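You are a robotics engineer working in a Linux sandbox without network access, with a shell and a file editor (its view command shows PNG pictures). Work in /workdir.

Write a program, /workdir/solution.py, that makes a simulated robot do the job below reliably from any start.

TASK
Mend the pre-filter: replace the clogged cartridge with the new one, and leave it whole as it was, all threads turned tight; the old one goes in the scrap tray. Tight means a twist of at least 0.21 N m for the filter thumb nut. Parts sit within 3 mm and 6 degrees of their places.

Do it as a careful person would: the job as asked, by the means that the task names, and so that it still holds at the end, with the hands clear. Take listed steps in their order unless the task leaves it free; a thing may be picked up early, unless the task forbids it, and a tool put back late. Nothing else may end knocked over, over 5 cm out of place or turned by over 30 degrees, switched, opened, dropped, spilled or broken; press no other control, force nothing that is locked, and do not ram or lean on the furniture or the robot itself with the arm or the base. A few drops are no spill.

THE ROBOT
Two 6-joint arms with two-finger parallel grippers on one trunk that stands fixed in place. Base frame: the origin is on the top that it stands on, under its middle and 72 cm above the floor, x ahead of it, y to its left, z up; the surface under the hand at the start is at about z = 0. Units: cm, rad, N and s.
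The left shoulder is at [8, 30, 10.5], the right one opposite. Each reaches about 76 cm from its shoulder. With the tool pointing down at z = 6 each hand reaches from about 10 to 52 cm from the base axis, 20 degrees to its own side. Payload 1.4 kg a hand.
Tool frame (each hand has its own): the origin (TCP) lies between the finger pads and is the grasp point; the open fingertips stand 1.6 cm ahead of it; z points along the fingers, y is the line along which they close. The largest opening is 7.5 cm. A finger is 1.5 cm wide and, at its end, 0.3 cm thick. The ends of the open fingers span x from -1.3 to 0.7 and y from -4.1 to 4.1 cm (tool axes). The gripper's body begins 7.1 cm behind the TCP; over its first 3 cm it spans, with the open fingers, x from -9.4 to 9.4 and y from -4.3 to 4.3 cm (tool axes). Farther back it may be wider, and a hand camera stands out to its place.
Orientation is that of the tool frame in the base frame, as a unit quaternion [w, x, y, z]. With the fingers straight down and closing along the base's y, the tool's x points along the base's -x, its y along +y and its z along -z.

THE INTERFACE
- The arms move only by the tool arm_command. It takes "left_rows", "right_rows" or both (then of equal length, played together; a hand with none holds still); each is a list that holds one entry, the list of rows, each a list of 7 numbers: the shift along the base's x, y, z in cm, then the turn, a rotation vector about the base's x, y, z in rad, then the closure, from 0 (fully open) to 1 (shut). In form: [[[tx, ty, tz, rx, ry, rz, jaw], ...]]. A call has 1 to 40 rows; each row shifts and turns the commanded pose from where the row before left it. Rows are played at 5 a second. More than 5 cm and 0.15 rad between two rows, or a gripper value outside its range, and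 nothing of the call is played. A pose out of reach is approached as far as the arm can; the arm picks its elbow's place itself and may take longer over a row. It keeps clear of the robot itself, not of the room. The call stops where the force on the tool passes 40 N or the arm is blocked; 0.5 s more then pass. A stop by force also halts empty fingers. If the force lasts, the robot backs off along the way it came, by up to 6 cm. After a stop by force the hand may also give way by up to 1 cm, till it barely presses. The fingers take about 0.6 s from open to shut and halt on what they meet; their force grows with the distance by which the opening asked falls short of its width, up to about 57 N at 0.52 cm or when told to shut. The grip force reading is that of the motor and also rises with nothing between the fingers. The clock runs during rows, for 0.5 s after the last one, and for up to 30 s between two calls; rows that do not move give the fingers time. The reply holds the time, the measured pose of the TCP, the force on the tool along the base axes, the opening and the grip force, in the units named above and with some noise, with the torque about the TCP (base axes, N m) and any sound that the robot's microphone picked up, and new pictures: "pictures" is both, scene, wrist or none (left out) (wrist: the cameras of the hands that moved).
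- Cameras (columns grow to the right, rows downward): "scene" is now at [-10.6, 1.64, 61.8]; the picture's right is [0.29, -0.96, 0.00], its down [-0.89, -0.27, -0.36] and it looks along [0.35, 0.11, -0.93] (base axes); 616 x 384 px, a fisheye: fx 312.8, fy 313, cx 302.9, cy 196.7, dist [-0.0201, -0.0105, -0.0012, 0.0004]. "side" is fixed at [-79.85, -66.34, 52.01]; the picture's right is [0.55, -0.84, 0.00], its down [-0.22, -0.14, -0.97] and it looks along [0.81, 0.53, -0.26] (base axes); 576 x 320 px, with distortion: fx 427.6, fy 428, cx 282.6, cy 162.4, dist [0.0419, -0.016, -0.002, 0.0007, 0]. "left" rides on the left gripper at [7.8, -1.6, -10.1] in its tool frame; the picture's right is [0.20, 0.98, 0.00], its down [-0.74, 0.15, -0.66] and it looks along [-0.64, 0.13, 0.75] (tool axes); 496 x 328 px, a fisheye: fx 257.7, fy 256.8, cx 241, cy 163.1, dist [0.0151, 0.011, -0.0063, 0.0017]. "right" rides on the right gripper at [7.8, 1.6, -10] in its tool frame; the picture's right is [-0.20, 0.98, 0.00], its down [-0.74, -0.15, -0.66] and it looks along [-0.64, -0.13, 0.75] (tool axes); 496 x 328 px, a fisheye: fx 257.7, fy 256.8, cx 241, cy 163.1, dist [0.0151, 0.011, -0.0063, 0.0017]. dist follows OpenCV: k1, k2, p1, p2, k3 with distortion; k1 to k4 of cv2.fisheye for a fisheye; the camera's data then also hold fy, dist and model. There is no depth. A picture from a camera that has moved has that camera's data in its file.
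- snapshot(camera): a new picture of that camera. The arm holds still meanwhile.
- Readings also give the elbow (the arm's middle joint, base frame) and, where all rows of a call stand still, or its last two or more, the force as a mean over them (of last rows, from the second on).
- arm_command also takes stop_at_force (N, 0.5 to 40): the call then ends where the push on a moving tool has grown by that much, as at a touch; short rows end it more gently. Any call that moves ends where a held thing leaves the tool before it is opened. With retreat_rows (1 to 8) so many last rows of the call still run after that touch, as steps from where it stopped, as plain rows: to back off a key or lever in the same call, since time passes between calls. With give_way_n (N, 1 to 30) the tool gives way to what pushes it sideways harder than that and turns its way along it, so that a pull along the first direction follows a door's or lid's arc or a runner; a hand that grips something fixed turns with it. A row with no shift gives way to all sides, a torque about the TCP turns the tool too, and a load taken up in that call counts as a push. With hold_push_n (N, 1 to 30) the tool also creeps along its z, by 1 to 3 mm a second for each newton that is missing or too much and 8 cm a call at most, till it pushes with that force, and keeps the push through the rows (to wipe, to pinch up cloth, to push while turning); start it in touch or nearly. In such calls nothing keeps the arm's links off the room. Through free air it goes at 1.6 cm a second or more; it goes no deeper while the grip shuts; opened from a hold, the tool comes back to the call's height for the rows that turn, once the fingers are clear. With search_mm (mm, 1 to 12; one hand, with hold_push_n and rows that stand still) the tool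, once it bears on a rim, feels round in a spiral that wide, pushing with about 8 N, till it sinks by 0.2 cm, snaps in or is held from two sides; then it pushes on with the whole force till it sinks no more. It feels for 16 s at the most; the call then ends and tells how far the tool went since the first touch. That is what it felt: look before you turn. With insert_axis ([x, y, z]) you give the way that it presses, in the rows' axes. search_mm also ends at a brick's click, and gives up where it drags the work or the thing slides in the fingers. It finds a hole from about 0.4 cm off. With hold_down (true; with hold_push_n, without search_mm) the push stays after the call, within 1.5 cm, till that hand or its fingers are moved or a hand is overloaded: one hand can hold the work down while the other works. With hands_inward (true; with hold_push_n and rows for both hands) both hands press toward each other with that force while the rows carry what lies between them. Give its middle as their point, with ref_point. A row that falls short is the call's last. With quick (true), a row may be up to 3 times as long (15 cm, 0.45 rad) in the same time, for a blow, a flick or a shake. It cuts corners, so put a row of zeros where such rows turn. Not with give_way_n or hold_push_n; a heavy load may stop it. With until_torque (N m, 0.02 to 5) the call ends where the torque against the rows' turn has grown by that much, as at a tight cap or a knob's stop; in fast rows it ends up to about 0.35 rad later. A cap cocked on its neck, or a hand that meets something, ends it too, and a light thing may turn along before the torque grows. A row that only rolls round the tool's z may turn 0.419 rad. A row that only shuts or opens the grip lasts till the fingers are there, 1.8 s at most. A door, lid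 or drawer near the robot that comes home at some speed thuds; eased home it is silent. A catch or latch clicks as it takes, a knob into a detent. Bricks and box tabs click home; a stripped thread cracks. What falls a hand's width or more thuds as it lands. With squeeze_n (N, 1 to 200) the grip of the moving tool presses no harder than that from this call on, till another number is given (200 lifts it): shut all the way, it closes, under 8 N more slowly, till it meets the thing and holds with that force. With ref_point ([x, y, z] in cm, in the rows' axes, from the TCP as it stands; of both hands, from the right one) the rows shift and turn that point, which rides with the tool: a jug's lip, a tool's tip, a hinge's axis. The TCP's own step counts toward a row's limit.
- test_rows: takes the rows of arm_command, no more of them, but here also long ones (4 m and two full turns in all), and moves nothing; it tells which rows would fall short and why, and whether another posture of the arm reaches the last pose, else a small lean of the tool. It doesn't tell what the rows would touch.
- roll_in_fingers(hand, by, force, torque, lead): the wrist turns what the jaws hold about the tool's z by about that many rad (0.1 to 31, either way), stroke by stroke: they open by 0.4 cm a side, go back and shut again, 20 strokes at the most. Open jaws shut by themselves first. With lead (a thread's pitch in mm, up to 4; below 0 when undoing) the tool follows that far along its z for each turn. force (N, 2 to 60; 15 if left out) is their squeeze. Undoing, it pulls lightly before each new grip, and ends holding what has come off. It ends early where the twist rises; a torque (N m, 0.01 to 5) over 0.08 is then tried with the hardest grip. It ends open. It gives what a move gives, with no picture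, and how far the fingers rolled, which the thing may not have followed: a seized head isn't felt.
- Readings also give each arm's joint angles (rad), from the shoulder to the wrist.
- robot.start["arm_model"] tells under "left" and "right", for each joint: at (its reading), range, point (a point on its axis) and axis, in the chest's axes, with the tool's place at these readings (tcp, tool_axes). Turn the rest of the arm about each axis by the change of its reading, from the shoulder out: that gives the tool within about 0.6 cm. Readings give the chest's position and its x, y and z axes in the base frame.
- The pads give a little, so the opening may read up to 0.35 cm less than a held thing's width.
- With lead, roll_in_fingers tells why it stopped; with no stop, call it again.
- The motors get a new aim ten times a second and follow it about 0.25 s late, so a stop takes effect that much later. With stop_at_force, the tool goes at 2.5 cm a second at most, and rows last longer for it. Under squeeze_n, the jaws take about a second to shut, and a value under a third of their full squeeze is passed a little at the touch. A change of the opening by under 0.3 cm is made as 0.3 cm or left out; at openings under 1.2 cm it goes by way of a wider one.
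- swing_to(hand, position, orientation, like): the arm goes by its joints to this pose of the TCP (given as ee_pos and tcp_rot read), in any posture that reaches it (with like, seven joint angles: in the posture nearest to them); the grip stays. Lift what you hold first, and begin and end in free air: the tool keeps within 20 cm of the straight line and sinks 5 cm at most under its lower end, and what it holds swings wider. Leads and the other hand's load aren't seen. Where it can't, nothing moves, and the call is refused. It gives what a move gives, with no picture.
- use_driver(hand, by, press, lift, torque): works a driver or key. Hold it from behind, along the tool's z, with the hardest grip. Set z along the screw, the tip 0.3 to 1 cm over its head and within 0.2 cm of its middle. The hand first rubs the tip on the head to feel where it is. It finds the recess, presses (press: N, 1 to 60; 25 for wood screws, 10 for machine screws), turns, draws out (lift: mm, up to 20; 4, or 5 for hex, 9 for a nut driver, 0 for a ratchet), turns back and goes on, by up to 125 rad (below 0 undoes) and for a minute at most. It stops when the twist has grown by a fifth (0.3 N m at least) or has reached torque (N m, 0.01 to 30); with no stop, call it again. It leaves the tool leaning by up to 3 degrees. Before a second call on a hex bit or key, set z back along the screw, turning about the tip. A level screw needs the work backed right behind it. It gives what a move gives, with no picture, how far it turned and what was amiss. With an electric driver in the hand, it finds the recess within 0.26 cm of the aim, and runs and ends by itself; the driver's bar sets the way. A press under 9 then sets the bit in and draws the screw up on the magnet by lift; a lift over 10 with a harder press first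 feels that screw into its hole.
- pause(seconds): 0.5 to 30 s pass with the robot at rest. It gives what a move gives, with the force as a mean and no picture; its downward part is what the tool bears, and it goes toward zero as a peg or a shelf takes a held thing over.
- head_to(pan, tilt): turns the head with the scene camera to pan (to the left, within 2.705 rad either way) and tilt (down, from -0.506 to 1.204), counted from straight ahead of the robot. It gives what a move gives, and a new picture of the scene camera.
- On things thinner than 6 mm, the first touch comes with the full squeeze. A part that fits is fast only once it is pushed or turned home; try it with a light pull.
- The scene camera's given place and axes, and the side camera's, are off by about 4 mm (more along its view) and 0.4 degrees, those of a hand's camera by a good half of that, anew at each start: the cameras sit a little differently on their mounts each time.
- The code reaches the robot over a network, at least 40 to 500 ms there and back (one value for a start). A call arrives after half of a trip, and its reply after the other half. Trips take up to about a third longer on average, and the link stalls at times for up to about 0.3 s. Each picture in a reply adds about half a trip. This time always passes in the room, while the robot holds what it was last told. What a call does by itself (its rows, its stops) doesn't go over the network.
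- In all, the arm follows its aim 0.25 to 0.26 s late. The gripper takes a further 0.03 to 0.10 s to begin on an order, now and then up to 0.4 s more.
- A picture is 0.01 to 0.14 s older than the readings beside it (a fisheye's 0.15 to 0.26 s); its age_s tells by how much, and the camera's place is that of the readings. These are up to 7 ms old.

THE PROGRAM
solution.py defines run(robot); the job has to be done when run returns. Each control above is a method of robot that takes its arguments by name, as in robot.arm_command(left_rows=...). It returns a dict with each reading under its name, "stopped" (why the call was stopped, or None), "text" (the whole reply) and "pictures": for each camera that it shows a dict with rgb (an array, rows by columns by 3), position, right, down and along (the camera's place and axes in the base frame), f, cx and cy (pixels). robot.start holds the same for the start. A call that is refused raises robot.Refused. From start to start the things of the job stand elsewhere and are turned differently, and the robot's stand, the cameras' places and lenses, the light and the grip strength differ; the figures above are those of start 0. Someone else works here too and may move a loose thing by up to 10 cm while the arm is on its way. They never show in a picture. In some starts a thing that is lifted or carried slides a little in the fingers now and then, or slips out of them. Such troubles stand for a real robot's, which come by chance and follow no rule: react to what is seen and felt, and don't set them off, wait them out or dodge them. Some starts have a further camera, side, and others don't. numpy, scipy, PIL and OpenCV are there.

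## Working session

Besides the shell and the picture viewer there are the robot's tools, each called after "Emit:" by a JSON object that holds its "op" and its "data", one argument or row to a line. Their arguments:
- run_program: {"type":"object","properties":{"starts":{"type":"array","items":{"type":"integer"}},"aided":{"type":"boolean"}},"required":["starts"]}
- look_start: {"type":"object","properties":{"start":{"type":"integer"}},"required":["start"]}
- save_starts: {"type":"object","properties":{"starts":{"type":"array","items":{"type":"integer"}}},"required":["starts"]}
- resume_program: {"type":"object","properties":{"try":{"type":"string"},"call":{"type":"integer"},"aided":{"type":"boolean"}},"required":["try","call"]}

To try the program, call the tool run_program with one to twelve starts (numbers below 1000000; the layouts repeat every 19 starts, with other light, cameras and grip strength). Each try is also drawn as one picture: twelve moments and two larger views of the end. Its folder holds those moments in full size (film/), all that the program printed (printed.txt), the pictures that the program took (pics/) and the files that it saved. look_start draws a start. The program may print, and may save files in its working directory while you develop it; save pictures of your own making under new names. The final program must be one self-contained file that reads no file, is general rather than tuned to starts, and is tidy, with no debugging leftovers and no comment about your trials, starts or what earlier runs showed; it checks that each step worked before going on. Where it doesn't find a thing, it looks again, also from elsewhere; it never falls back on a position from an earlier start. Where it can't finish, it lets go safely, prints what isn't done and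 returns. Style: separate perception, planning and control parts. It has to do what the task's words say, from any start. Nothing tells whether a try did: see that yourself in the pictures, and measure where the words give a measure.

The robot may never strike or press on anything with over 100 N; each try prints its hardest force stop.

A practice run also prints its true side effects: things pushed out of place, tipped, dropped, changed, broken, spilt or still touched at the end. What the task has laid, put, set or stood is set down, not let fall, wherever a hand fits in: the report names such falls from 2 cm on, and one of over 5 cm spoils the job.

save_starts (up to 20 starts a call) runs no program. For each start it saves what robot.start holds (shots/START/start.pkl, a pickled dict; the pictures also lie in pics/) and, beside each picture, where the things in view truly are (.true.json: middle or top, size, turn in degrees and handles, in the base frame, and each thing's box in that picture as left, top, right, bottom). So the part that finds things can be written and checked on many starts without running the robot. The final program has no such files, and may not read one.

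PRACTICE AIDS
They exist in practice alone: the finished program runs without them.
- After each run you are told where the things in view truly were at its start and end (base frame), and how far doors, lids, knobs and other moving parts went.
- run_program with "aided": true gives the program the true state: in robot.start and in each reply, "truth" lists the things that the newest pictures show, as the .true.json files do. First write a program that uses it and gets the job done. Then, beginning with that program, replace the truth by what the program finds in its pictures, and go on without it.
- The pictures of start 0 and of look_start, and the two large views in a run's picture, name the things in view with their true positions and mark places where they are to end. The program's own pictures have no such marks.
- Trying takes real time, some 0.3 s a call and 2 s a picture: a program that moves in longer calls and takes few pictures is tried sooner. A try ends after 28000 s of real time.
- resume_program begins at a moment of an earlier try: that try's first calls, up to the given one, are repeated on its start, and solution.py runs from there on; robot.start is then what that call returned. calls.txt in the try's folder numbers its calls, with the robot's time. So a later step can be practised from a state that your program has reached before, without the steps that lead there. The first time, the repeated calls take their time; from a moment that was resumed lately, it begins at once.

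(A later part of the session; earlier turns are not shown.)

```bash
cd /workdir; ls; ls runs | tail -20; wc -l src/*.py; ls dev; nproc; free -g
```

```text
dev
pics
runs
shots
solution.py
src
start0
tmp
008_start3
009_start0
010_start0
011_start0
012_start0
013_start0
013_start1
013_start6
014_start19
014_start20
014_start23
014_start24
014_start25
014_start26
014_start28
014_start29
014_start30
014_start34
014_start35
014_start37
  124 src/10_base.py
  284 src/20_shapes.py
   69 src/25_parts.py
  108 src/30_map.py
   55 src/35_see.py
  151 src/40_model.py
  161 src/50_plan.py
  217 src/60_arm.py
  451 src/70_job.py
 1620 total
__pycache__
a1.py
ba.py
build.py
cal_start0.npy
cal_start2.npy
cam.py
ed.py
edge.py
em.py
em2.py
em3.py
exp.py
f1.py
f2.py
f3.py
f4.py
gauge.py
kin.py
lib.py
lib2.py
lm.py
mont.py
o1.py
sfm.py
sol.py
t1.py
t2.py
t3.py
t4.py
t5.py
t6.py
t7.py
t8.py
t9.py
tail.py
viz.py
2
               total        used        free      shared  buff/cache   available
Mem:               3           0           3           0           0           3
Swap:              0           0           0
```

```bash
cd /workdir/src; cat 10_base.py 20_shapes.py 25_parts.py
```

```text
"""Replace the clogged cartridge of a water pre-filter with one arm.

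The filter is a stack on a threaded rod: cartridge, seal, barrel, cover, thumb
nut and cap.  The head camera maps the table, the hand camera calibrates the
arm on the filter, and every part is then measured where it stands and again in
the fingers.  Lengths are in cm, angles in rad, forces in N.
"""

from dataclasses import dataclass, replace
from functools import partial
from typing import NamedTuple

import cv2
import numpy as np
from scipy import ndimage
from scipy.spatial.transform import Rotation

# =============================================================================
# Geometry
# =============================================================================

UP = np.array([0.0, 0.0, 1.0])
FLAT = np.array([1.0, 1.0, 0.0])
norm = np.linalg.norm


class Trouble(Exception):
    """A step could not be done."""


def rot(vector):
    return cv2.Rodrigues(np.asarray(vector, float))[0]


def rotvec(matrix):
    return Rotation.from_matrix(matrix).as_rotvec()


def wrap(angle):
    return (angle + np.pi) % (2 * np.pi) - np.pi


def unit(vectors):
    return vectors / (norm(vectors, axis=-1, keepdims=True) + 1e-12)


def heading(angle):
    """Level unit vector(s) at that angle from the x axis."""
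    return np.stack([np.cos(angle), np.sin(angle), np.zeros_like(angle)], -1)


def ring(radius):
    return radius * heading(np.arange(24) * np.pi / 12)


def grid(radius, step):
    """Level offsets that fill a disc."""
    ticks = np.arange(-int(radius / step), int(radius / step) + 1) * step
    points = np.stack(np.meshgrid(ticks, ticks, [0.0]), -1).reshape(-1, 3)
    return points[norm(points, axis=1) <= radius + 1e-9]


def tool_axes(yaw, pitch=0.0):
    """Fingers down, leaning outward by pitch in the direction yaw."""
    return rot(yaw * UP) @ rot([0, -pitch, 0]) @ np.diag([-1.0, 1.0, -1.0])


def tool_yaw(axes):
    return np.arctan2(-axes[0, 1], axes[1, 1])


class Pose(NamedTuple):
    at: np.ndarray
    axes: np.ndarray = np.eye(3)

    def outer(self, points):
        """From this frame into the one that it is given in."""
        return np.asarray(points) @ self.axes.T + self.at

    def inner(self, points):
        return (np.asarray(points) - self.at) @ self.axes

    def then(self, other):
        return Pose(self.outer(other.at), self.axes @ other.axes)

    def inverse(self):
        return Pose(-self.at @ self.axes, self.axes.T)

    def moved(self, shift):
        return Pose(self.at + shift, self.axes)

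    def nudged(self, step):
        """Shifted by step[:3] and turned by step[3:], in its own axes."""
        return self.then(Pose(step[:3], rot(step[3:])))

    def toward(self, other, share):
        turn = rotvec(other.axes @ self.axes.T)
        return Pose(self.at + share * (other.at - self.at),
                    rot(share * turn) @ self.axes)

    @property
    def yaw(self):
        return np.arctan2(self.axes[1, 0], self.axes[0, 0])

    @property
    def tilt(self):
        return np.arccos(np.clip(self.axes[2, 2], -1, 1))


def upright(point, yaw):
    return Pose(point, rot(yaw * UP))


def tool_reading(reply, side):
    w, x, y, z = reply[side + "_tcp_rot"]
    return Pose(np.array(reply[side + "_ee_pos"], float),
                Rotation.from_quat([x, y, z, w]).as_matrix())


def camera_reading(data):
    axes = np.array([data["right"], data["down"], data["along"]], float).T
    return Pose(np.array(data["position"], float),
                Rotation.from_matrix(axes).as_matrix())


# =============================================================================
# Perception: outlines of the things
# =============================================================================

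# Colours are scaled so that the table's wood is (1, 1, 1).  A cue is the mix
# of red, green and blue that is higher inside an outline than outside it.
BLUE = (-1.0, 0.0, 0.5)
GREY = (-1.0, 0.0, 1.0)
DARK = (-0.8, -0.2, 0.0)
BRASS = (0.0, 0.0, -0.7)
ANY = (0.0, 0.0, 0.0)

# One finger's corners as (tool x, outward from its pad, tool z).
FINGER_TIP = [(-2.6, 0, -1.2), (-0.675, 0, 1.5), (0.57, 0, 1.54),
              (0.74, 0.2, 1.39), (0.68, 0.71, -1.2)]
FINGER_ROOT = [(0.7, 2.5, -4.9), (0.7, 2.7, -7.1), (0.7, 0, -7.1)]
FINGER_BACK = [(-6.5, 0, -6.7)]
HAND_BODY = [(-6, -7, -5), (-6, 7, -5), (4, 7, -8), (4, -7, -8)]


def edge_rows(points, along, outward, cue):
    """Outline points, each with its tangent, its outer side and its cue."""
    columns = np.broadcast_arrays(points, along, outward, np.array(cue))
    return np.stack(columns, 1)


def spacing(eye):
    return 0.012 * norm(eye)


def line_edges(start, end, outward, cue, step):
    start, end = np.array(start, float), np.array(end, float)
    count = max(2, round(norm(end - start) / step))
    shares = (np.arange(count)[:, None] + 0.5) / count
    return edge_rows(start + shares * (end - start), unit(end - start),
                     np.array(outward, float), cue)


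def ring_edges(radius, height, cue, step):
    count = max(16, round(2 * np.pi * radius / step))
    out = heading(np.arange(count) * 2 * np.pi / count)
    return edge_rows(radius * out + height * UP, np.cross(UP, out), out, cue)


@dataclass(frozen=True)
class Drum:
    """A cylinder round the z axis."""
    radius: float
    bottom: float
    top: float
    cue: tuple = None          # None: it only hides other edges
    lid: bool = False          # its top differs in colour from its side
    solid: bool = True

    def raised(self, height):
        return replace(self, bottom=self.bottom + height, top=self.top + height)

    def edges(self, eye):
        if self.cue is None:
            return np.zeros((0, 4, 3))
        step = spacing(eye - self.top * UP)
        upper = ring_edges(self.radius, self.top, self.cue, step)
        lower = ring_edges(self.radius, self.bottom, self.cue, step)
        near = upper[:, 2] @ eye > self.radius
        rows = [upper[~near], lower[near]]
        if self.lid:
            rows.append(ring_edges(self.radius, self.top, ANY, step)[near])
        reach = norm(eye[:2])
        if reach > self.radius and self.top - self.bottom > 1.0:
            middle = np.arctan2(eye[1], eye[0])
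            half = np.arccos(self.radius / reach)
            for out in heading(np.array([middle - half, middle + half])):
                rows.append(line_edges(self.radius * out + self.bottom * UP,
                                       self.radius * out + self.top * UP,
                                       out, self.cue, 2.5 * step))
        return np.concatenate(rows)

    def hides(self, eye, points, margin=0.12):
        ray = points - eye
        a = (ray[:, :2] ** 2).sum(1) + 1e-12
        b = ray[:, :2] @ eye[:2]
        gap = b * b - a * (eye[:2] @ eye[:2] - (self.radius + margin) ** 2)
        root = np.sqrt(np.maximum(gap, 0))
        fall = np.minimum(ray[:, 2], -1e-9)
        enter = np.maximum((-b - root) / a, (self.top - eye[2]) / fall)
        leave = np.minimum((-b + root) / a, (self.bottom - eye[2]) / fall)
        return self.solid & (gap > 0) & (enter < np.minimum(leave, 0.995))


@dataclass(frozen=True)
class Plate:
    """A level rectangle."""
    length: float
    width: float
    top: float
    cue: tuple

    def raised(self, height):
        return replace(self, top=self.top + height)

    def edges(self, eye):
        signs = np.array([(1, 1, 1), (-1, 1, 1), (-1, -1, 1), (1, -1, 1)])
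        corners = signs * (self.length / 2, self.width / 2, self.top)
        return np.concatenate([
            line_edges(a, b, unit((a + b) * FLAT), self.cue, 1.5 * spacing(eye))
            for a, b in zip(corners, np.roll(corners, -1, 0))])

    def hides(self, eye, points):
        return np.zeros(len(points), bool)


@dataclass(frozen=True)
class Fingers:
    """The two fingertips, in the tool's axes, seen from the point `origin`."""
    opening: float
    origin: np.ndarray

    def corners(self, outline, side):
        return (np.array(outline) + (0, self.opening / 2, 0)) * (1, side, 1) - self.origin

    def edges(self, eye):
        rows = []
        for side in (-1, 1):
            corners = self.corners(FINGER_TIP, side)
            for a, b in zip(corners, corners[1:]):
                outward = side * unit(np.cross(b - a, a - eye))
                rows.append(line_edges(a, b, outward, DARK, 0.2))
        return np.concatenate(rows)

    def hides(self, eye, points):
        return np.zeros(len(points), bool)


def outline(shape, pose, eye, blockers=()):
    """The edges of a shape that show from `eye`, in the shape's own frame.

    A shape is a tuple of pieces; blockers are (shape, pose) pairs before it.
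    """
    found = []
    for piece in shape:
        rows = piece.edges(pose.inner(eye))
        others = [(tuple(p for p in shape if p is not piece), pose), *blockers]
        for pieces, place in others:
            for other in pieces:
                points = place.inner(pose.outer(rows[:, 0]))
                rows = rows[~other.hides(place.inner(eye), points)]
        found.append(rows)
    return np.concatenate(found)


# =============================================================================
# Perception: fitting outlines to pictures
# =============================================================================

EDGE_STRENGTH = 0.045          # colour change per pixel that is half an edge
EDGE_NOISE = 0.7               # px


class Fit(NamedTuple):
    pose: Pose
    information: np.ndarray    # of a nudge of the pose, from the edges alone
    support: float             # share of the visible outline that was found
    count: int                 # outline points in view


class Picture:
    """A fisheye picture with the pose of its camera."""

    def __init__(self, data, pose, wood=1.0):
        self.rgb = (data["rgb"] / wood).astype(np.float32)
        self.pose = pose
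        self.focal = np.array([data["f"], data.get("fy", data["f"])])
        self.centre = np.array([data["cx"], data["cy"]])
        self.lens = np.r_[np.array(data["dist"], float)[3::-1], 1.0]
        self.clear = np.zeros(self.rgb.shape[:2], np.uint8)
        self.clear[3:-3, 3:-3] = 1

    def project(self, points):
        local = self.pose.inner(points)
        angle = np.arctan2(norm(local[..., :2], axis=-1), local[..., 2])
        bent = angle * np.polyval(self.lens, angle ** 2)
        return unit(local[..., :2]) * bent[..., None] * self.focal + self.centre

    def read(self, image, pixels):
        """The nearest pixels of an image of this picture's size."""
        rows, columns = self.clear.shape
        index = np.clip(np.round(pixels), 0, (columns - 1, rows - 1)).astype(int)
        return image[index[..., 1], index[..., 0]]

    def shows(self, pixels):
        return self.read(self.clear, pixels) > 0

    def colour(self, points):
        """Median colour at those of the points that are in view, or None."""
        pixels = self.project(points)
        pixels = pixels[self.shows(pixels)]
        return np.median(self.read(self.rgb, pixels), 0) if len(pixels) else None

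    def hide(self, corners, margin=2):
        """Leave out the polygon with these corners in space."""
        shares = np.linspace(0, 1, 4, endpoint=False)[None, :, None]
        sides = np.roll(corners, -1, 0) - corners
        border = (corners[:, None] + shares * sides[:, None]).reshape(-1, 3)
        polygon = [np.round(self.project(border)).astype(np.int32)]
        cv2.fillPoly(self.clear, polygon, 0)
        cv2.polylines(self.clear, polygon, True, 0, 2 * margin + 1)

    def trace(self, rows, pose):
        """Pixels and outward normals of outline points."""
        points = pose.outer(rows[:, 0])
        pixels = self.project(points)
        along, outward = (self.project(points + 0.01 * rows[:, k] @ pose.axes.T) - pixels
                          for k in (1, 2))
        normals = unit(along[:, ::-1] * (1, -1))
        return pixels, normals * np.sign((normals * outward).sum(1))[:, None]

    @staticmethod
    def response(slopes, cues):
        """Edge strength from the colour's outward slopes."""
        return np.where(cues.any(-1), -(slopes * cues).sum(-1),
                        0.5 * norm(slopes * (1.0, 0.8, 0.8), axis=-1))

    def find_edges(self, pixels, normals, cues, reach):
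        """Distance along each normal to the best edge, and its weight."""
        steps = np.arange(-reach - 2, reach + 2.01, 0.5)
        line = pixels[:, None] + steps[:, None] * normals[:, None]
        across = (normals[:, ::-1] * (1, -1))[:, None]
        profile = np.mean([cv2.remap(self.rgb, (line + k * across).astype(np.float32), None,
                                     cv2.INTER_CUBIC, borderMode=cv2.BORDER_REPLICATE)
                           for k in (-1, 0, 1)], 0)
        slopes = 2 * ndimage.gaussian_filter1d(profile, 1.5, axis=1, order=1)
        strength = self.response(slopes, cues[:, None])
        before, here, after = strength[:, 3:-5], strength[:, 4:-4], strength[:, 5:-3]
        steps = steps[4:-4]
        peaks = (here >= before) & (here > after) & (here > 0)
        merit = peaks * np.sqrt(np.abs(here)) * np.exp(-0.7 * (steps / reach) ** 2)
        best = np.arange(len(pixels)), merit.argmax(1)
        a, b, c = before[best], here[best], after[best]
        offset = steps[best[1]] + 0.25 * (a - c) / np.minimum(a - 2 * b + c, -1e-9) * peaks[best]
        return offset, peaks[best] * b ** 4 / (b ** 4 + EDGE_STRENGTH ** 4)

    def fit(self, shape, guess, spread, blockers=(), reach=5.0):
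        """Refine a pose; `spread` is how far each part of a nudge may go."""
        prior = np.diag(1 / np.maximum(spread, 1e-4) ** 2)
        step = np.zeros(6)
        for reach in np.maximum(reach * np.array([1, 0.7, 0.5, 0.3, 0.2]).round(1), 2).round():
            pose = guess.nudged(step)
            rows = outline(shape, pose, self.pose.at, blockers)
            rows = rows[self.shows(self.project(pose.outer(rows[:, 0])))]
            if len(rows) < 8:
                return Fit(guess, np.zeros((6, 6)), 0.0, len(rows))
            pixels, normals = self.trace(rows, pose)
            offset, weight = self.find_edges(pixels, normals, rows[:, 3], reach)
            slope = np.stack([
                ((self.project(pose.nudged(1e-3 * e).outer(rows[:, 0])) - pixels) * normals).sum(1)
                for e in np.eye(6)], 1) / 1e-3
            change = np.zeros(6)
            for scale in (reach, reach / 2, reach / 3, reach / 3):
                miss = offset - slope @ change
                trust = weight / (1 + (miss / scale) ** 2) ** 2 / EDGE_NOISE ** 2
                information = slope.T @ (trust[:, None] * slope)
                change = np.linalg.solve(information + prior,
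                                         slope.T @ (trust * offset) - prior @ step)
            step = step + change
        support = np.mean(weight * np.exp(-(offset - slope @ change) ** 2 / 2))
        return Fit(guess.nudged(step), information, support, len(rows))

    def scan(self, shape, guess, shifts, blockers=()):
        """How well the outline matches the picture at each shift of a pose."""
        rows = outline(shape, guess, self.pose.at, blockers)
        rows = rows[::1 + len(rows) // 70]
        if not len(rows):
            return np.zeros(len(shifts))
        normals = self.trace(rows, guess)[1]
        pixels = self.project(guess.outer(rows[:, 0]) + shifts[:, None])
        smooth = cv2.GaussianBlur(self.rgb, (0, 0), 1.3)
        slopes = sum(self.read(cv2.Sobel(smooth, -1, 1 - k, k, scale=1 / 8), pixels)
                     * normals[:, k, None] for k in (0, 1))
        strength = np.maximum(self.response(slopes, rows[:, 3]), 0)
        shown = self.shows(pixels)
        merit = shown * strength / (strength + EDGE_STRENGTH)
        return merit.sum(1) / np.maximum(shown.sum(1), 0.6 * len(rows))


# =============================================================================
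# The things of the job
# =============================================================================

ROD_TOP = 13.1
FINGER_REACH = 1.6             # the fingertips stand this far beyond the TCP


@dataclass(frozen=True)
class Part:
    """A part of the stack; its frame stands in the middle of its underside."""
    name: str
    drum: Drum
    height: float
    seat: float                # height of its underside in the whole filter
    gate: float                # height at which it can catch on the way down
    grip: float                # height of the TCP above its underside
    width: float               # as the fingers read it
    opening: float
    pitch: float               # least lean of the tool that holds it
    tint: tuple                # range of blue over red on its top
    clarity: float = 0.55      # least share of its outline that shows

    @property
    def shape(self):
        return (self.drum,)


CARTRIDGE = Drum(1.79, 0.0, 6.0, ANY, lid=True)
CAP = Part("cap", Drum(0.865, 0.0, 1.34, BLUE), 1.7, 12.4, ROD_TOP,
           2.05, 1.7, 4.0, 0.0, (2.5, 99))
NUT = Part("thumb nut", Drum(1.42, 0.1, 1.0, BRASS), 1.2, 11.1, ROD_TOP,
           2.0, 2.85, 4.6, 0.0, (0, 0.9))
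COVER = Part("cover", Drum(2.85, 0.62, 1.51, BLUE), 1.5, 9.6, 12.46,
             2.25, 5.5, 7.5, 0.0, (2.5, 99))
BARREL = Part("barrel", Drum(2.8, 0.0, 7.2, GREY, solid=False), 7.2, 3.0, 3.5,
              6.2, 5.4, 7.5, 0.25, (0.4, 2.0), 0.3)
SEAL = Part("seal", Drum(1.9, 0.0, 1.05, DARK), 1.1, 9.0, ROD_TOP,
            1.85, 3.55, 6.0, 0.0, (1.1, 3.2))
OLD = Part("clogged cartridge", CARTRIDGE, 6.0, 3.0, ROD_TOP,
           5.2, 3.35, 6.0, 0.25, (0, 1.25), 0.4)
NEW = Part("new cartridge", CARTRIDGE, 6.0, 3.0, ROD_TOP,
           4.8, 3.35, 6.0, 0.2, (1.25, 3.2), 0.45)

LOOSE_NUT = replace(NUT, seat=11.7)    # where its thread begins
THREAD_PITCH = 0.1
COVER_MIDDLE = 10.5
ROD = Drum(0.3, 3.0, ROD_TOP - 0.1, ANY)
BLOCK = Plate(9.63, 7.3, 2.87, GREY)
SCRAP_TRAY = Plate(11.9, 11.9, 2.45, GREY)
SCRAP_FLOOR = 0.4
BLUE_TRAY = Plate(10.0, 10.0, 0.9, BLUE)
BLUE_FLOOR = 0.5


def filter_shape(stack):
    """The filter's base with these parts on its rod."""
    pieces = [BLOCK]
    for part in stack:
        drum = part.drum.raised(part.seat)
        if part is BARREL:
            pieces.append(replace(drum, cue=None, solid=COVER in stack))
        elif COVER not in stack or part.seat >= COVER.seat:
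            pieces.append(drum)
    if not stack:
        pieces.append(ROD)
    return tuple(pieces)
```

```bash
cd /workdir/src; cat 30_map.py 35_see.py 40_model.py
```

```text
# =============================================================================
# Perception: the table, from the head camera
# =============================================================================

def tint(rgb):
    return rgb[..., 2] / (rgb[..., 0] + 1e-3)


def is_wood(rgb):
    logs = np.log(np.maximum(rgb, 1e-3))
    return ((np.abs(logs[..., 2] - logs[..., 0]) < 0.27)
            & (np.abs(logs[..., 1] - logs[..., 0]) < 0.13) & (rgb[..., 0] > 0.4))


def best_of(fits):
    return max(filter(None, fits), key=lambda fit: fit.support * fit.count, default=None)


def best_fit(picture, shape, guess, radius, spread, blockers=(), turns=(0.0,), accept=None):
    """The best match of a standing shape within `radius` of a guess."""
    step = spacing(picture.pose.at - guess.outer(max(piece.top for piece in shape) * UP))
    shifts, starts = grid(radius, 0.8 * step), []
    for turn in turns:
        pose = guess.nudged(np.r_[np.zeros(5), turn])
        merit = picture.scan(shape, pose, shifts, blockers)
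        for _ in range(3):
            best = merit.argmax()
            starts.append((merit[best], pose.moved(shifts[best])))
            merit[norm(shifts - shifts[best], axis=1) < 4 * step] = 0
    starts.sort(key=lambda start: -start[0])
    fits = [picture.fit(shape, pose, spread, blockers, reach=4) for _, pose in starts[:4]]
    fits = [fit for fit in fits if accept is None or accept(fit.pose)]
    return max(fits, key=lambda fit: fit.support * min(1, fit.count / 40),
               default=Fit(guess, np.zeros((6, 6)), 0.0, 0))


class TableMap:
    """Which cells of the table are bare wood, and what stands on the others."""

    CELL = 0.5
    CORNER = np.array([-15.0, -70.0, 0.0])
    SPREAD = np.array([0.5, 0.5, 0.2, 0.004, 0.004, 0.15])

    def __init__(self):
        index = np.stack(np.meshgrid(np.arange(140), np.arange(280), [0], indexing="ij"), -1)
        self.cells = self.CORNER + self.CELL * index[:, :, 0]
        self.wood = np.zeros(self.cells.shape[:2], bool)
        self.tone = None
        self.picture = None

    def add(self, data, limbs):
        """Take in a picture; limbs are (point, radius) balls that hide the table."""
        if self.tone is None:
            front = grid(14, 1) * (1, 2.5, 1) + (17, 0, 0)
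            self.tone = Picture(data, camera_reading(data)).colour(front)
        picture = Picture(data, camera_reading(data), self.tone)
        for point, radius in limbs:
            size = picture.focal[0] * radius / norm(point - picture.pose.at)
            cv2.circle(picture.clear, picture.project(point).astype(int), int(size), 0, -1)
        pixels = picture.project(self.cells)
        shown = picture.shows(pixels)
        wood = is_wood(picture.read(cv2.GaussianBlur(picture.rgb, (0, 0), 1.0), pixels))
        self.wood = np.where(shown, wood, self.wood | wood)
        self.picture = picture

    def read(self, layer, points):
        index = np.round((points - self.CORNER) / self.CELL).astype(int)[..., :2]
        index = np.clip(index, 0, np.array(layer.shape) - 1)
        return layer[index[..., 0], index[..., 1]]

    def clearance(self, points):
        """Distance to the nearest cell that is not bare wood."""
        taken = ndimage.binary_opening(~self.wood, np.ones((2, 2)))
        return self.read(ndimage.distance_transform_edt(~taken) * self.CELL, points)

    def wood_near(self, point, radius):
        return self.cells[self.wood & (norm((self.cells - point) * FLAT, axis=-1) < radius)]

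    def _islands(self):
        """Middles of the things that have mostly wood around them."""
        taken = ndimage.gaussian_filter((~self.wood).astype(float), 3 / self.CELL)
        peaks = (taken == ndimage.maximum_filter(taken, 9)) & (taken > 0.4)
        return [point for point in self.cells[peaks] if self._stands_free(point)]

    def _stands_free(self, point):
        return self.read(self.wood, point + ring(10)).mean() > 0.35

    def _find(self, shape, radius, turns, probe, tints, others):
        def accept(pose):
            colour = self.picture.colour(pose.outer(probe))
            return (colour is not None and tints[0] < tint(colour) < tints[1]
                    and self._stands_free(pose.at)
                    and all(norm(pose.at - other.pose.at) > 9 for other in others if other))

        fits = [best_fit(self.picture, shape, Pose(point), radius, self.SPREAD,
                         turns=turns, accept=accept) for point in self._islands()]
        return best_of(fit for fit in fits if fit.support > 0.5 and fit.count > 20)

    def find_things(self, stack):
        """Fits of the whole filter, the new cartridge's tray and the scrap tray, or None."""
        turns = np.arange(8) * np.pi / 16
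        base = self._find(filter_shape(stack), 7, np.arange(12) * np.pi / 12,
                          ring(2.3) + NUT.seat * UP, COVER.tint, [])
        blue = self._find((BLUE_TRAY,), 4, turns, grid(4.5, 1), (2.4, 99), [base])
        scrap = self._find((SCRAP_TRAY,), 4, turns, grid(4, 1), (0.9, 2.4), [base, blue])
        return base, blue, scrap


# =============================================================================
# Perception: the things, from the hand camera
# =============================================================================
# Each function searches within `radius` of a guess and gives None if it fails.

NEAR, FAR = 2.5, 12.0
STANDING = np.array([0.5, 0.5, 0.12, 0.005, 0.005, 0.1])
ANY_WAY = np.array([1.0, 1.0, 1.0, 0.04, 0.04, 0.15])


def half_turn(radius):
    """Turns to try for an oblong: only a thing that was moved may have turned."""
    return np.arange(12) * np.pi / 12 if radius > 2 * NEAR else (0.0,)


def see_landmark(picture, stack, guess, radius):
    """Fit of the whole filter about its cover, for a camera whose pose is unsure."""
    shape = tuple(piece.raised(-COVER_MIDDLE) for piece in filter_shape(stack))
    top = best_fit(picture, shape[1:], guess.moved(COVER_MIDDLE * UP), radius, ANY_WAY)
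    fit = best_of(picture.fit(shape, top.pose.nudged(np.r_[np.zeros(5), turn]), ANY_WAY, reach=7)
                  for turn in half_turn(radius))
    return fit if fit.support > 0.6 and fit.count > 60 else None


def see_filter(picture, stack, guess, radius, blockers=()):
    fit = best_fit(picture, filter_shape(stack), guess, radius, STANDING, blockers,
                   half_turn(radius))
    if fit.support > 0.55 and fit.count > 40:
        return upright(fit.pose.outer(ROD_TOP * UP) * FLAT, fit.pose.yaw)
    return None


def see_part(picture, part, guess, radius, unsure=0.15):
    """A standing part, whose height is known to within `unsure`."""
    def accept(pose):
        colour = picture.colour(pose.outer(ring(0.65 * part.drum.radius) + part.height * UP))
        return colour is not None and part.tint[0] < tint(colour) < part.tint[1]

    spread = np.array([0.5, 0.5, unsure, 0.01, 0.01, 0.0])
    fit = best_fit(picture, part.shape, guess, radius, spread, accept=accept)
    return Pose(fit.pose.at) if fit.support > part.clarity and fit.count > 15 else None


def see_scrap_tray(picture, guess, radius, blockers=()):
    spread = np.array([1.0, 1.0, 0.8, 0.02, 0.02, 0.15])
    fit = best_fit(picture, (SCRAP_TRAY,), guess, radius, spread, blockers, half_turn(radius)[:6])
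    return upright(fit.pose.at, fit.pose.yaw) if fit.support > 0.45 and fit.count > 30 else None


def see_held(picture, part, guess):
    """A part in the fingers; its frame has its y along the line of the grip."""
    fit = picture.fit(part.shape, guess, np.array([0.3, 0.08, 0.05, 0.01, 0.02, 0.0]))
    return fit.pose if fit.support > 0.6 * part.clarity else None


# =============================================================================
# Perception: where the arm truly is
# =============================================================================

JOINTS = [0, 1, 3, 4, 5, 6]    # the third of the seven readings is no joint
BACKLASH = np.array([2.8, 0.6, 0.6, 1.7, 2.0, 3.5]) * 1e-3


class Sighting(NamedTuple):
    """An upright landmark as the hand camera saw it."""
    angles: np.ndarray
    pose: Pose                 # in the camera's frame
    weight: np.ndarray         # of its place and its lean
    height: float              # its true height


class ArmModel:
    """Kinematics as read, and as corrected by the hand camera.

    The corrections are a shift and a turn of the arm's foot, an offset for each
    later joint, and the camera's place on the hand.
    """

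    SPREAD = np.array([1.0] * 3 + [0.025] * 3 + [0.04] * 5)
    MOUNT_SPREAD = np.array([0.25] * 3 + [0.004] * 3)
    VIEW_NOISE = np.array([0.04] * 3 + [0.002] * 2)

    def __init__(self, start, side):
        model, chest = start["arm_model"][side], np.array(start["chest position"])
        self.side = side
        self.rest = np.array(model["at"])[JOINTS]
        self.limits = np.array(model["range"])[JOINTS]
        self.pivots = np.array(model["point"])[JOINTS] + chest
        self.hinges = unit(np.array(model["axis"])[JOINTS])
        self.tool = Pose(np.array(model["tcp"]) + chest,
                         Rotation.from_matrix(np.array(model["tool_axes"]).T).as_matrix())
        self.foot = self.pivots[0] * FLAT
        self.drawn_mount = tool_reading(start, side).inverse().then(
            camera_reading(start["pictures"][side]))
        self.mount, self.mount_support = self.drawn_mount, 0.0
        self.errors = np.zeros(11)

    def chain(self, angles):
        """The tool's pose, and each joint's place and axis, as they read."""
        link, places, axes = Pose(np.zeros(3)), [], []
        for pivot, hinge, angle in zip(self.pivots, self.hinges, angles - self.rest):
            places.append(link.outer(pivot))
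            axes.append(link.axes @ hinge)
            turn = rot(hinge * angle)
            link = link.then(Pose(pivot - turn @ pivot, turn))
        return link.then(self.tool), np.array(places), np.array(axes)

    def as_read(self, angles):
        return self.chain(angles)[0]

    def _corrections(self):
        turn = rot(self.errors[3:6])
        return (Pose(self.foot - turn @ self.foot + self.errors[:3], turn),
                np.r_[0, self.errors[6:]])

    def pose(self, angles):
        """The tool's true pose."""
        footing, offsets = self._corrections()
        return footing.then(self.as_read(angles + offsets))

    def solve(self, pose, near):
        """Joint angles for a true pose, and their margin to the joints' stops."""
        footing, offsets = self._corrections()
        goal, angles = footing.inverse().then(pose), near + offsets
        for _ in range(60):
            tool, places, axes = self.chain(angles)
            miss = np.r_[goal.at - tool.at, 20 * rotvec(goal.axes @ tool.axes.T)]
            if norm(miss) < 1e-3:
                break
            slope = np.vstack([np.cross(axes, tool.at - places).T, 20 * axes.T])
            step = np.linalg.solve(slope.T @ slope + 0.5 * np.eye(6), slope.T @ miss)
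            angles = angles + step * min(1, 0.4 / np.abs(step).max())
        angles = angles - offsets
        margin = np.minimum(angles - self.limits[:, 0], self.limits[:, 1] - angles).min()
        return angles, min(margin, 1 - 20 * norm(miss))

    def angles_of(self, reply):
        """Joint readings, refined by the finer reading of the tool's pose."""
        angles = np.array(reply[self.side + "_joint angles"])[JOINTS]
        tool, places, axes = self.chain(angles)
        read = tool_reading(reply, self.side)
        slope = np.vstack([np.cross(axes, tool.at - places).T / 0.006,
                           axes.T / 0.0009, np.eye(6) / 0.0006])
        miss = np.r_[(read.at - tool.at) / 0.006,
                     rotvec(read.axes @ tool.axes.T) / 0.0009, np.zeros(6)]
        return angles + np.linalg.lstsq(slope, miss, rcond=None)[0]

    def limbs(self, angles):
        """Balls, as (point, radius), that cover the arm and its hand."""
        tool, places, _ = self.chain(angles)
        balls = [(a + share * (b - a), 5.0) for a, b in zip(places, places[1:])
                 for share in np.linspace(0, 1, 2 + int(norm(b - a) / 3))]
        hand = [((5, 0, -10), 7.0), ((-4, 0, -9), 7.5), ((0, 0, -3), 6.5)]
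        return balls + [(tool.outer(point), radius) for point, radius in hand]

    def bearing(self, point):
        return np.arctan2(*(point - self.foot)[1::-1])

    def range(self, point):
        return norm((point - self.foot)[..., :2], axis=-1)

    def fit_mount(self, data, opening, wood):
        """Take the camera's place on the hand from the fingertips in its picture."""
        drawn = self.drawn_mount
        picture = Picture(data, Pose(np.zeros(3), drawn.axes), wood)
        fit = picture.fit((Fingers(opening, drawn.at),), Pose(np.zeros(3)),
                          self.MOUNT_SPREAD, reach=12)
        if fit.support > self.mount_support:
            self.mount = Pose(drawn.at).then(fit.pose.inverse()).then(picture.pose)
            self.mount_support = fit.support

    def sighting(self, angles, picture, fit, height):
        turn = np.kron(np.eye(2), fit.pose.axes)[:5, :5]
        scatter = np.linalg.inv(fit.information + 1e-2 * np.eye(6))[:5, :5]
        scatter = turn @ scatter @ turn.T + np.diag(self.VIEW_NOISE ** 2)
        return Sighting(angles, picture.pose.inverse().then(fit.pose),
                        np.linalg.inv(scatter), height)

    def calibrate(self, sightings, landmark, spread):
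        """Fit the corrections to sightings of one landmark; gives its place and the misfit."""
        prior = np.diag(1 / np.r_[self.SPREAD, spread, spread] ** 2)
        shift = np.zeros(2)
        for _ in range(6):
            footing, offsets = self._corrections()
            normal, pull, misses = prior.copy(), -prior @ np.r_[self.errors, shift], []
            for seen in sightings:
                tool, places, axes = self.chain(seen.angles + offsets)
                pose = footing.then(tool).then(self.mount).then(seen.pose)
                miss = np.r_[np.r_[landmark[:2] + shift, seen.height] - pose.at,
                             np.cross(pose.axes[:, 2], UP)[:2]]
                axes = np.vstack([np.eye(3), axes[1:] @ footing.axes.T])
                places = footing.outer(np.vstack([[self.foot] * 3, places[1:]]))
                slope = np.zeros((5, 13))
                slope[:3, :3] = np.eye(3)
                slope[:3, 3:11] = np.cross(axes, pose.at - places).T
                slope[3:, 3:11] = axes.T[:2]
                slope[:2, 11:] = -np.eye(2)
                weight = seen.weight / np.sqrt(1 + miss @ seen.weight @ miss / 25)
                normal += slope.T @ weight @ slope
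                pull += slope.T @ weight @ miss
                misses.append(norm(miss[:3]))
            step = np.linalg.solve(normal, pull)
            self.errors, shift = self.errors + step[:11], shift + step[11:]
        return landmark + np.r_[shift, 0], np.mean(misses)
```

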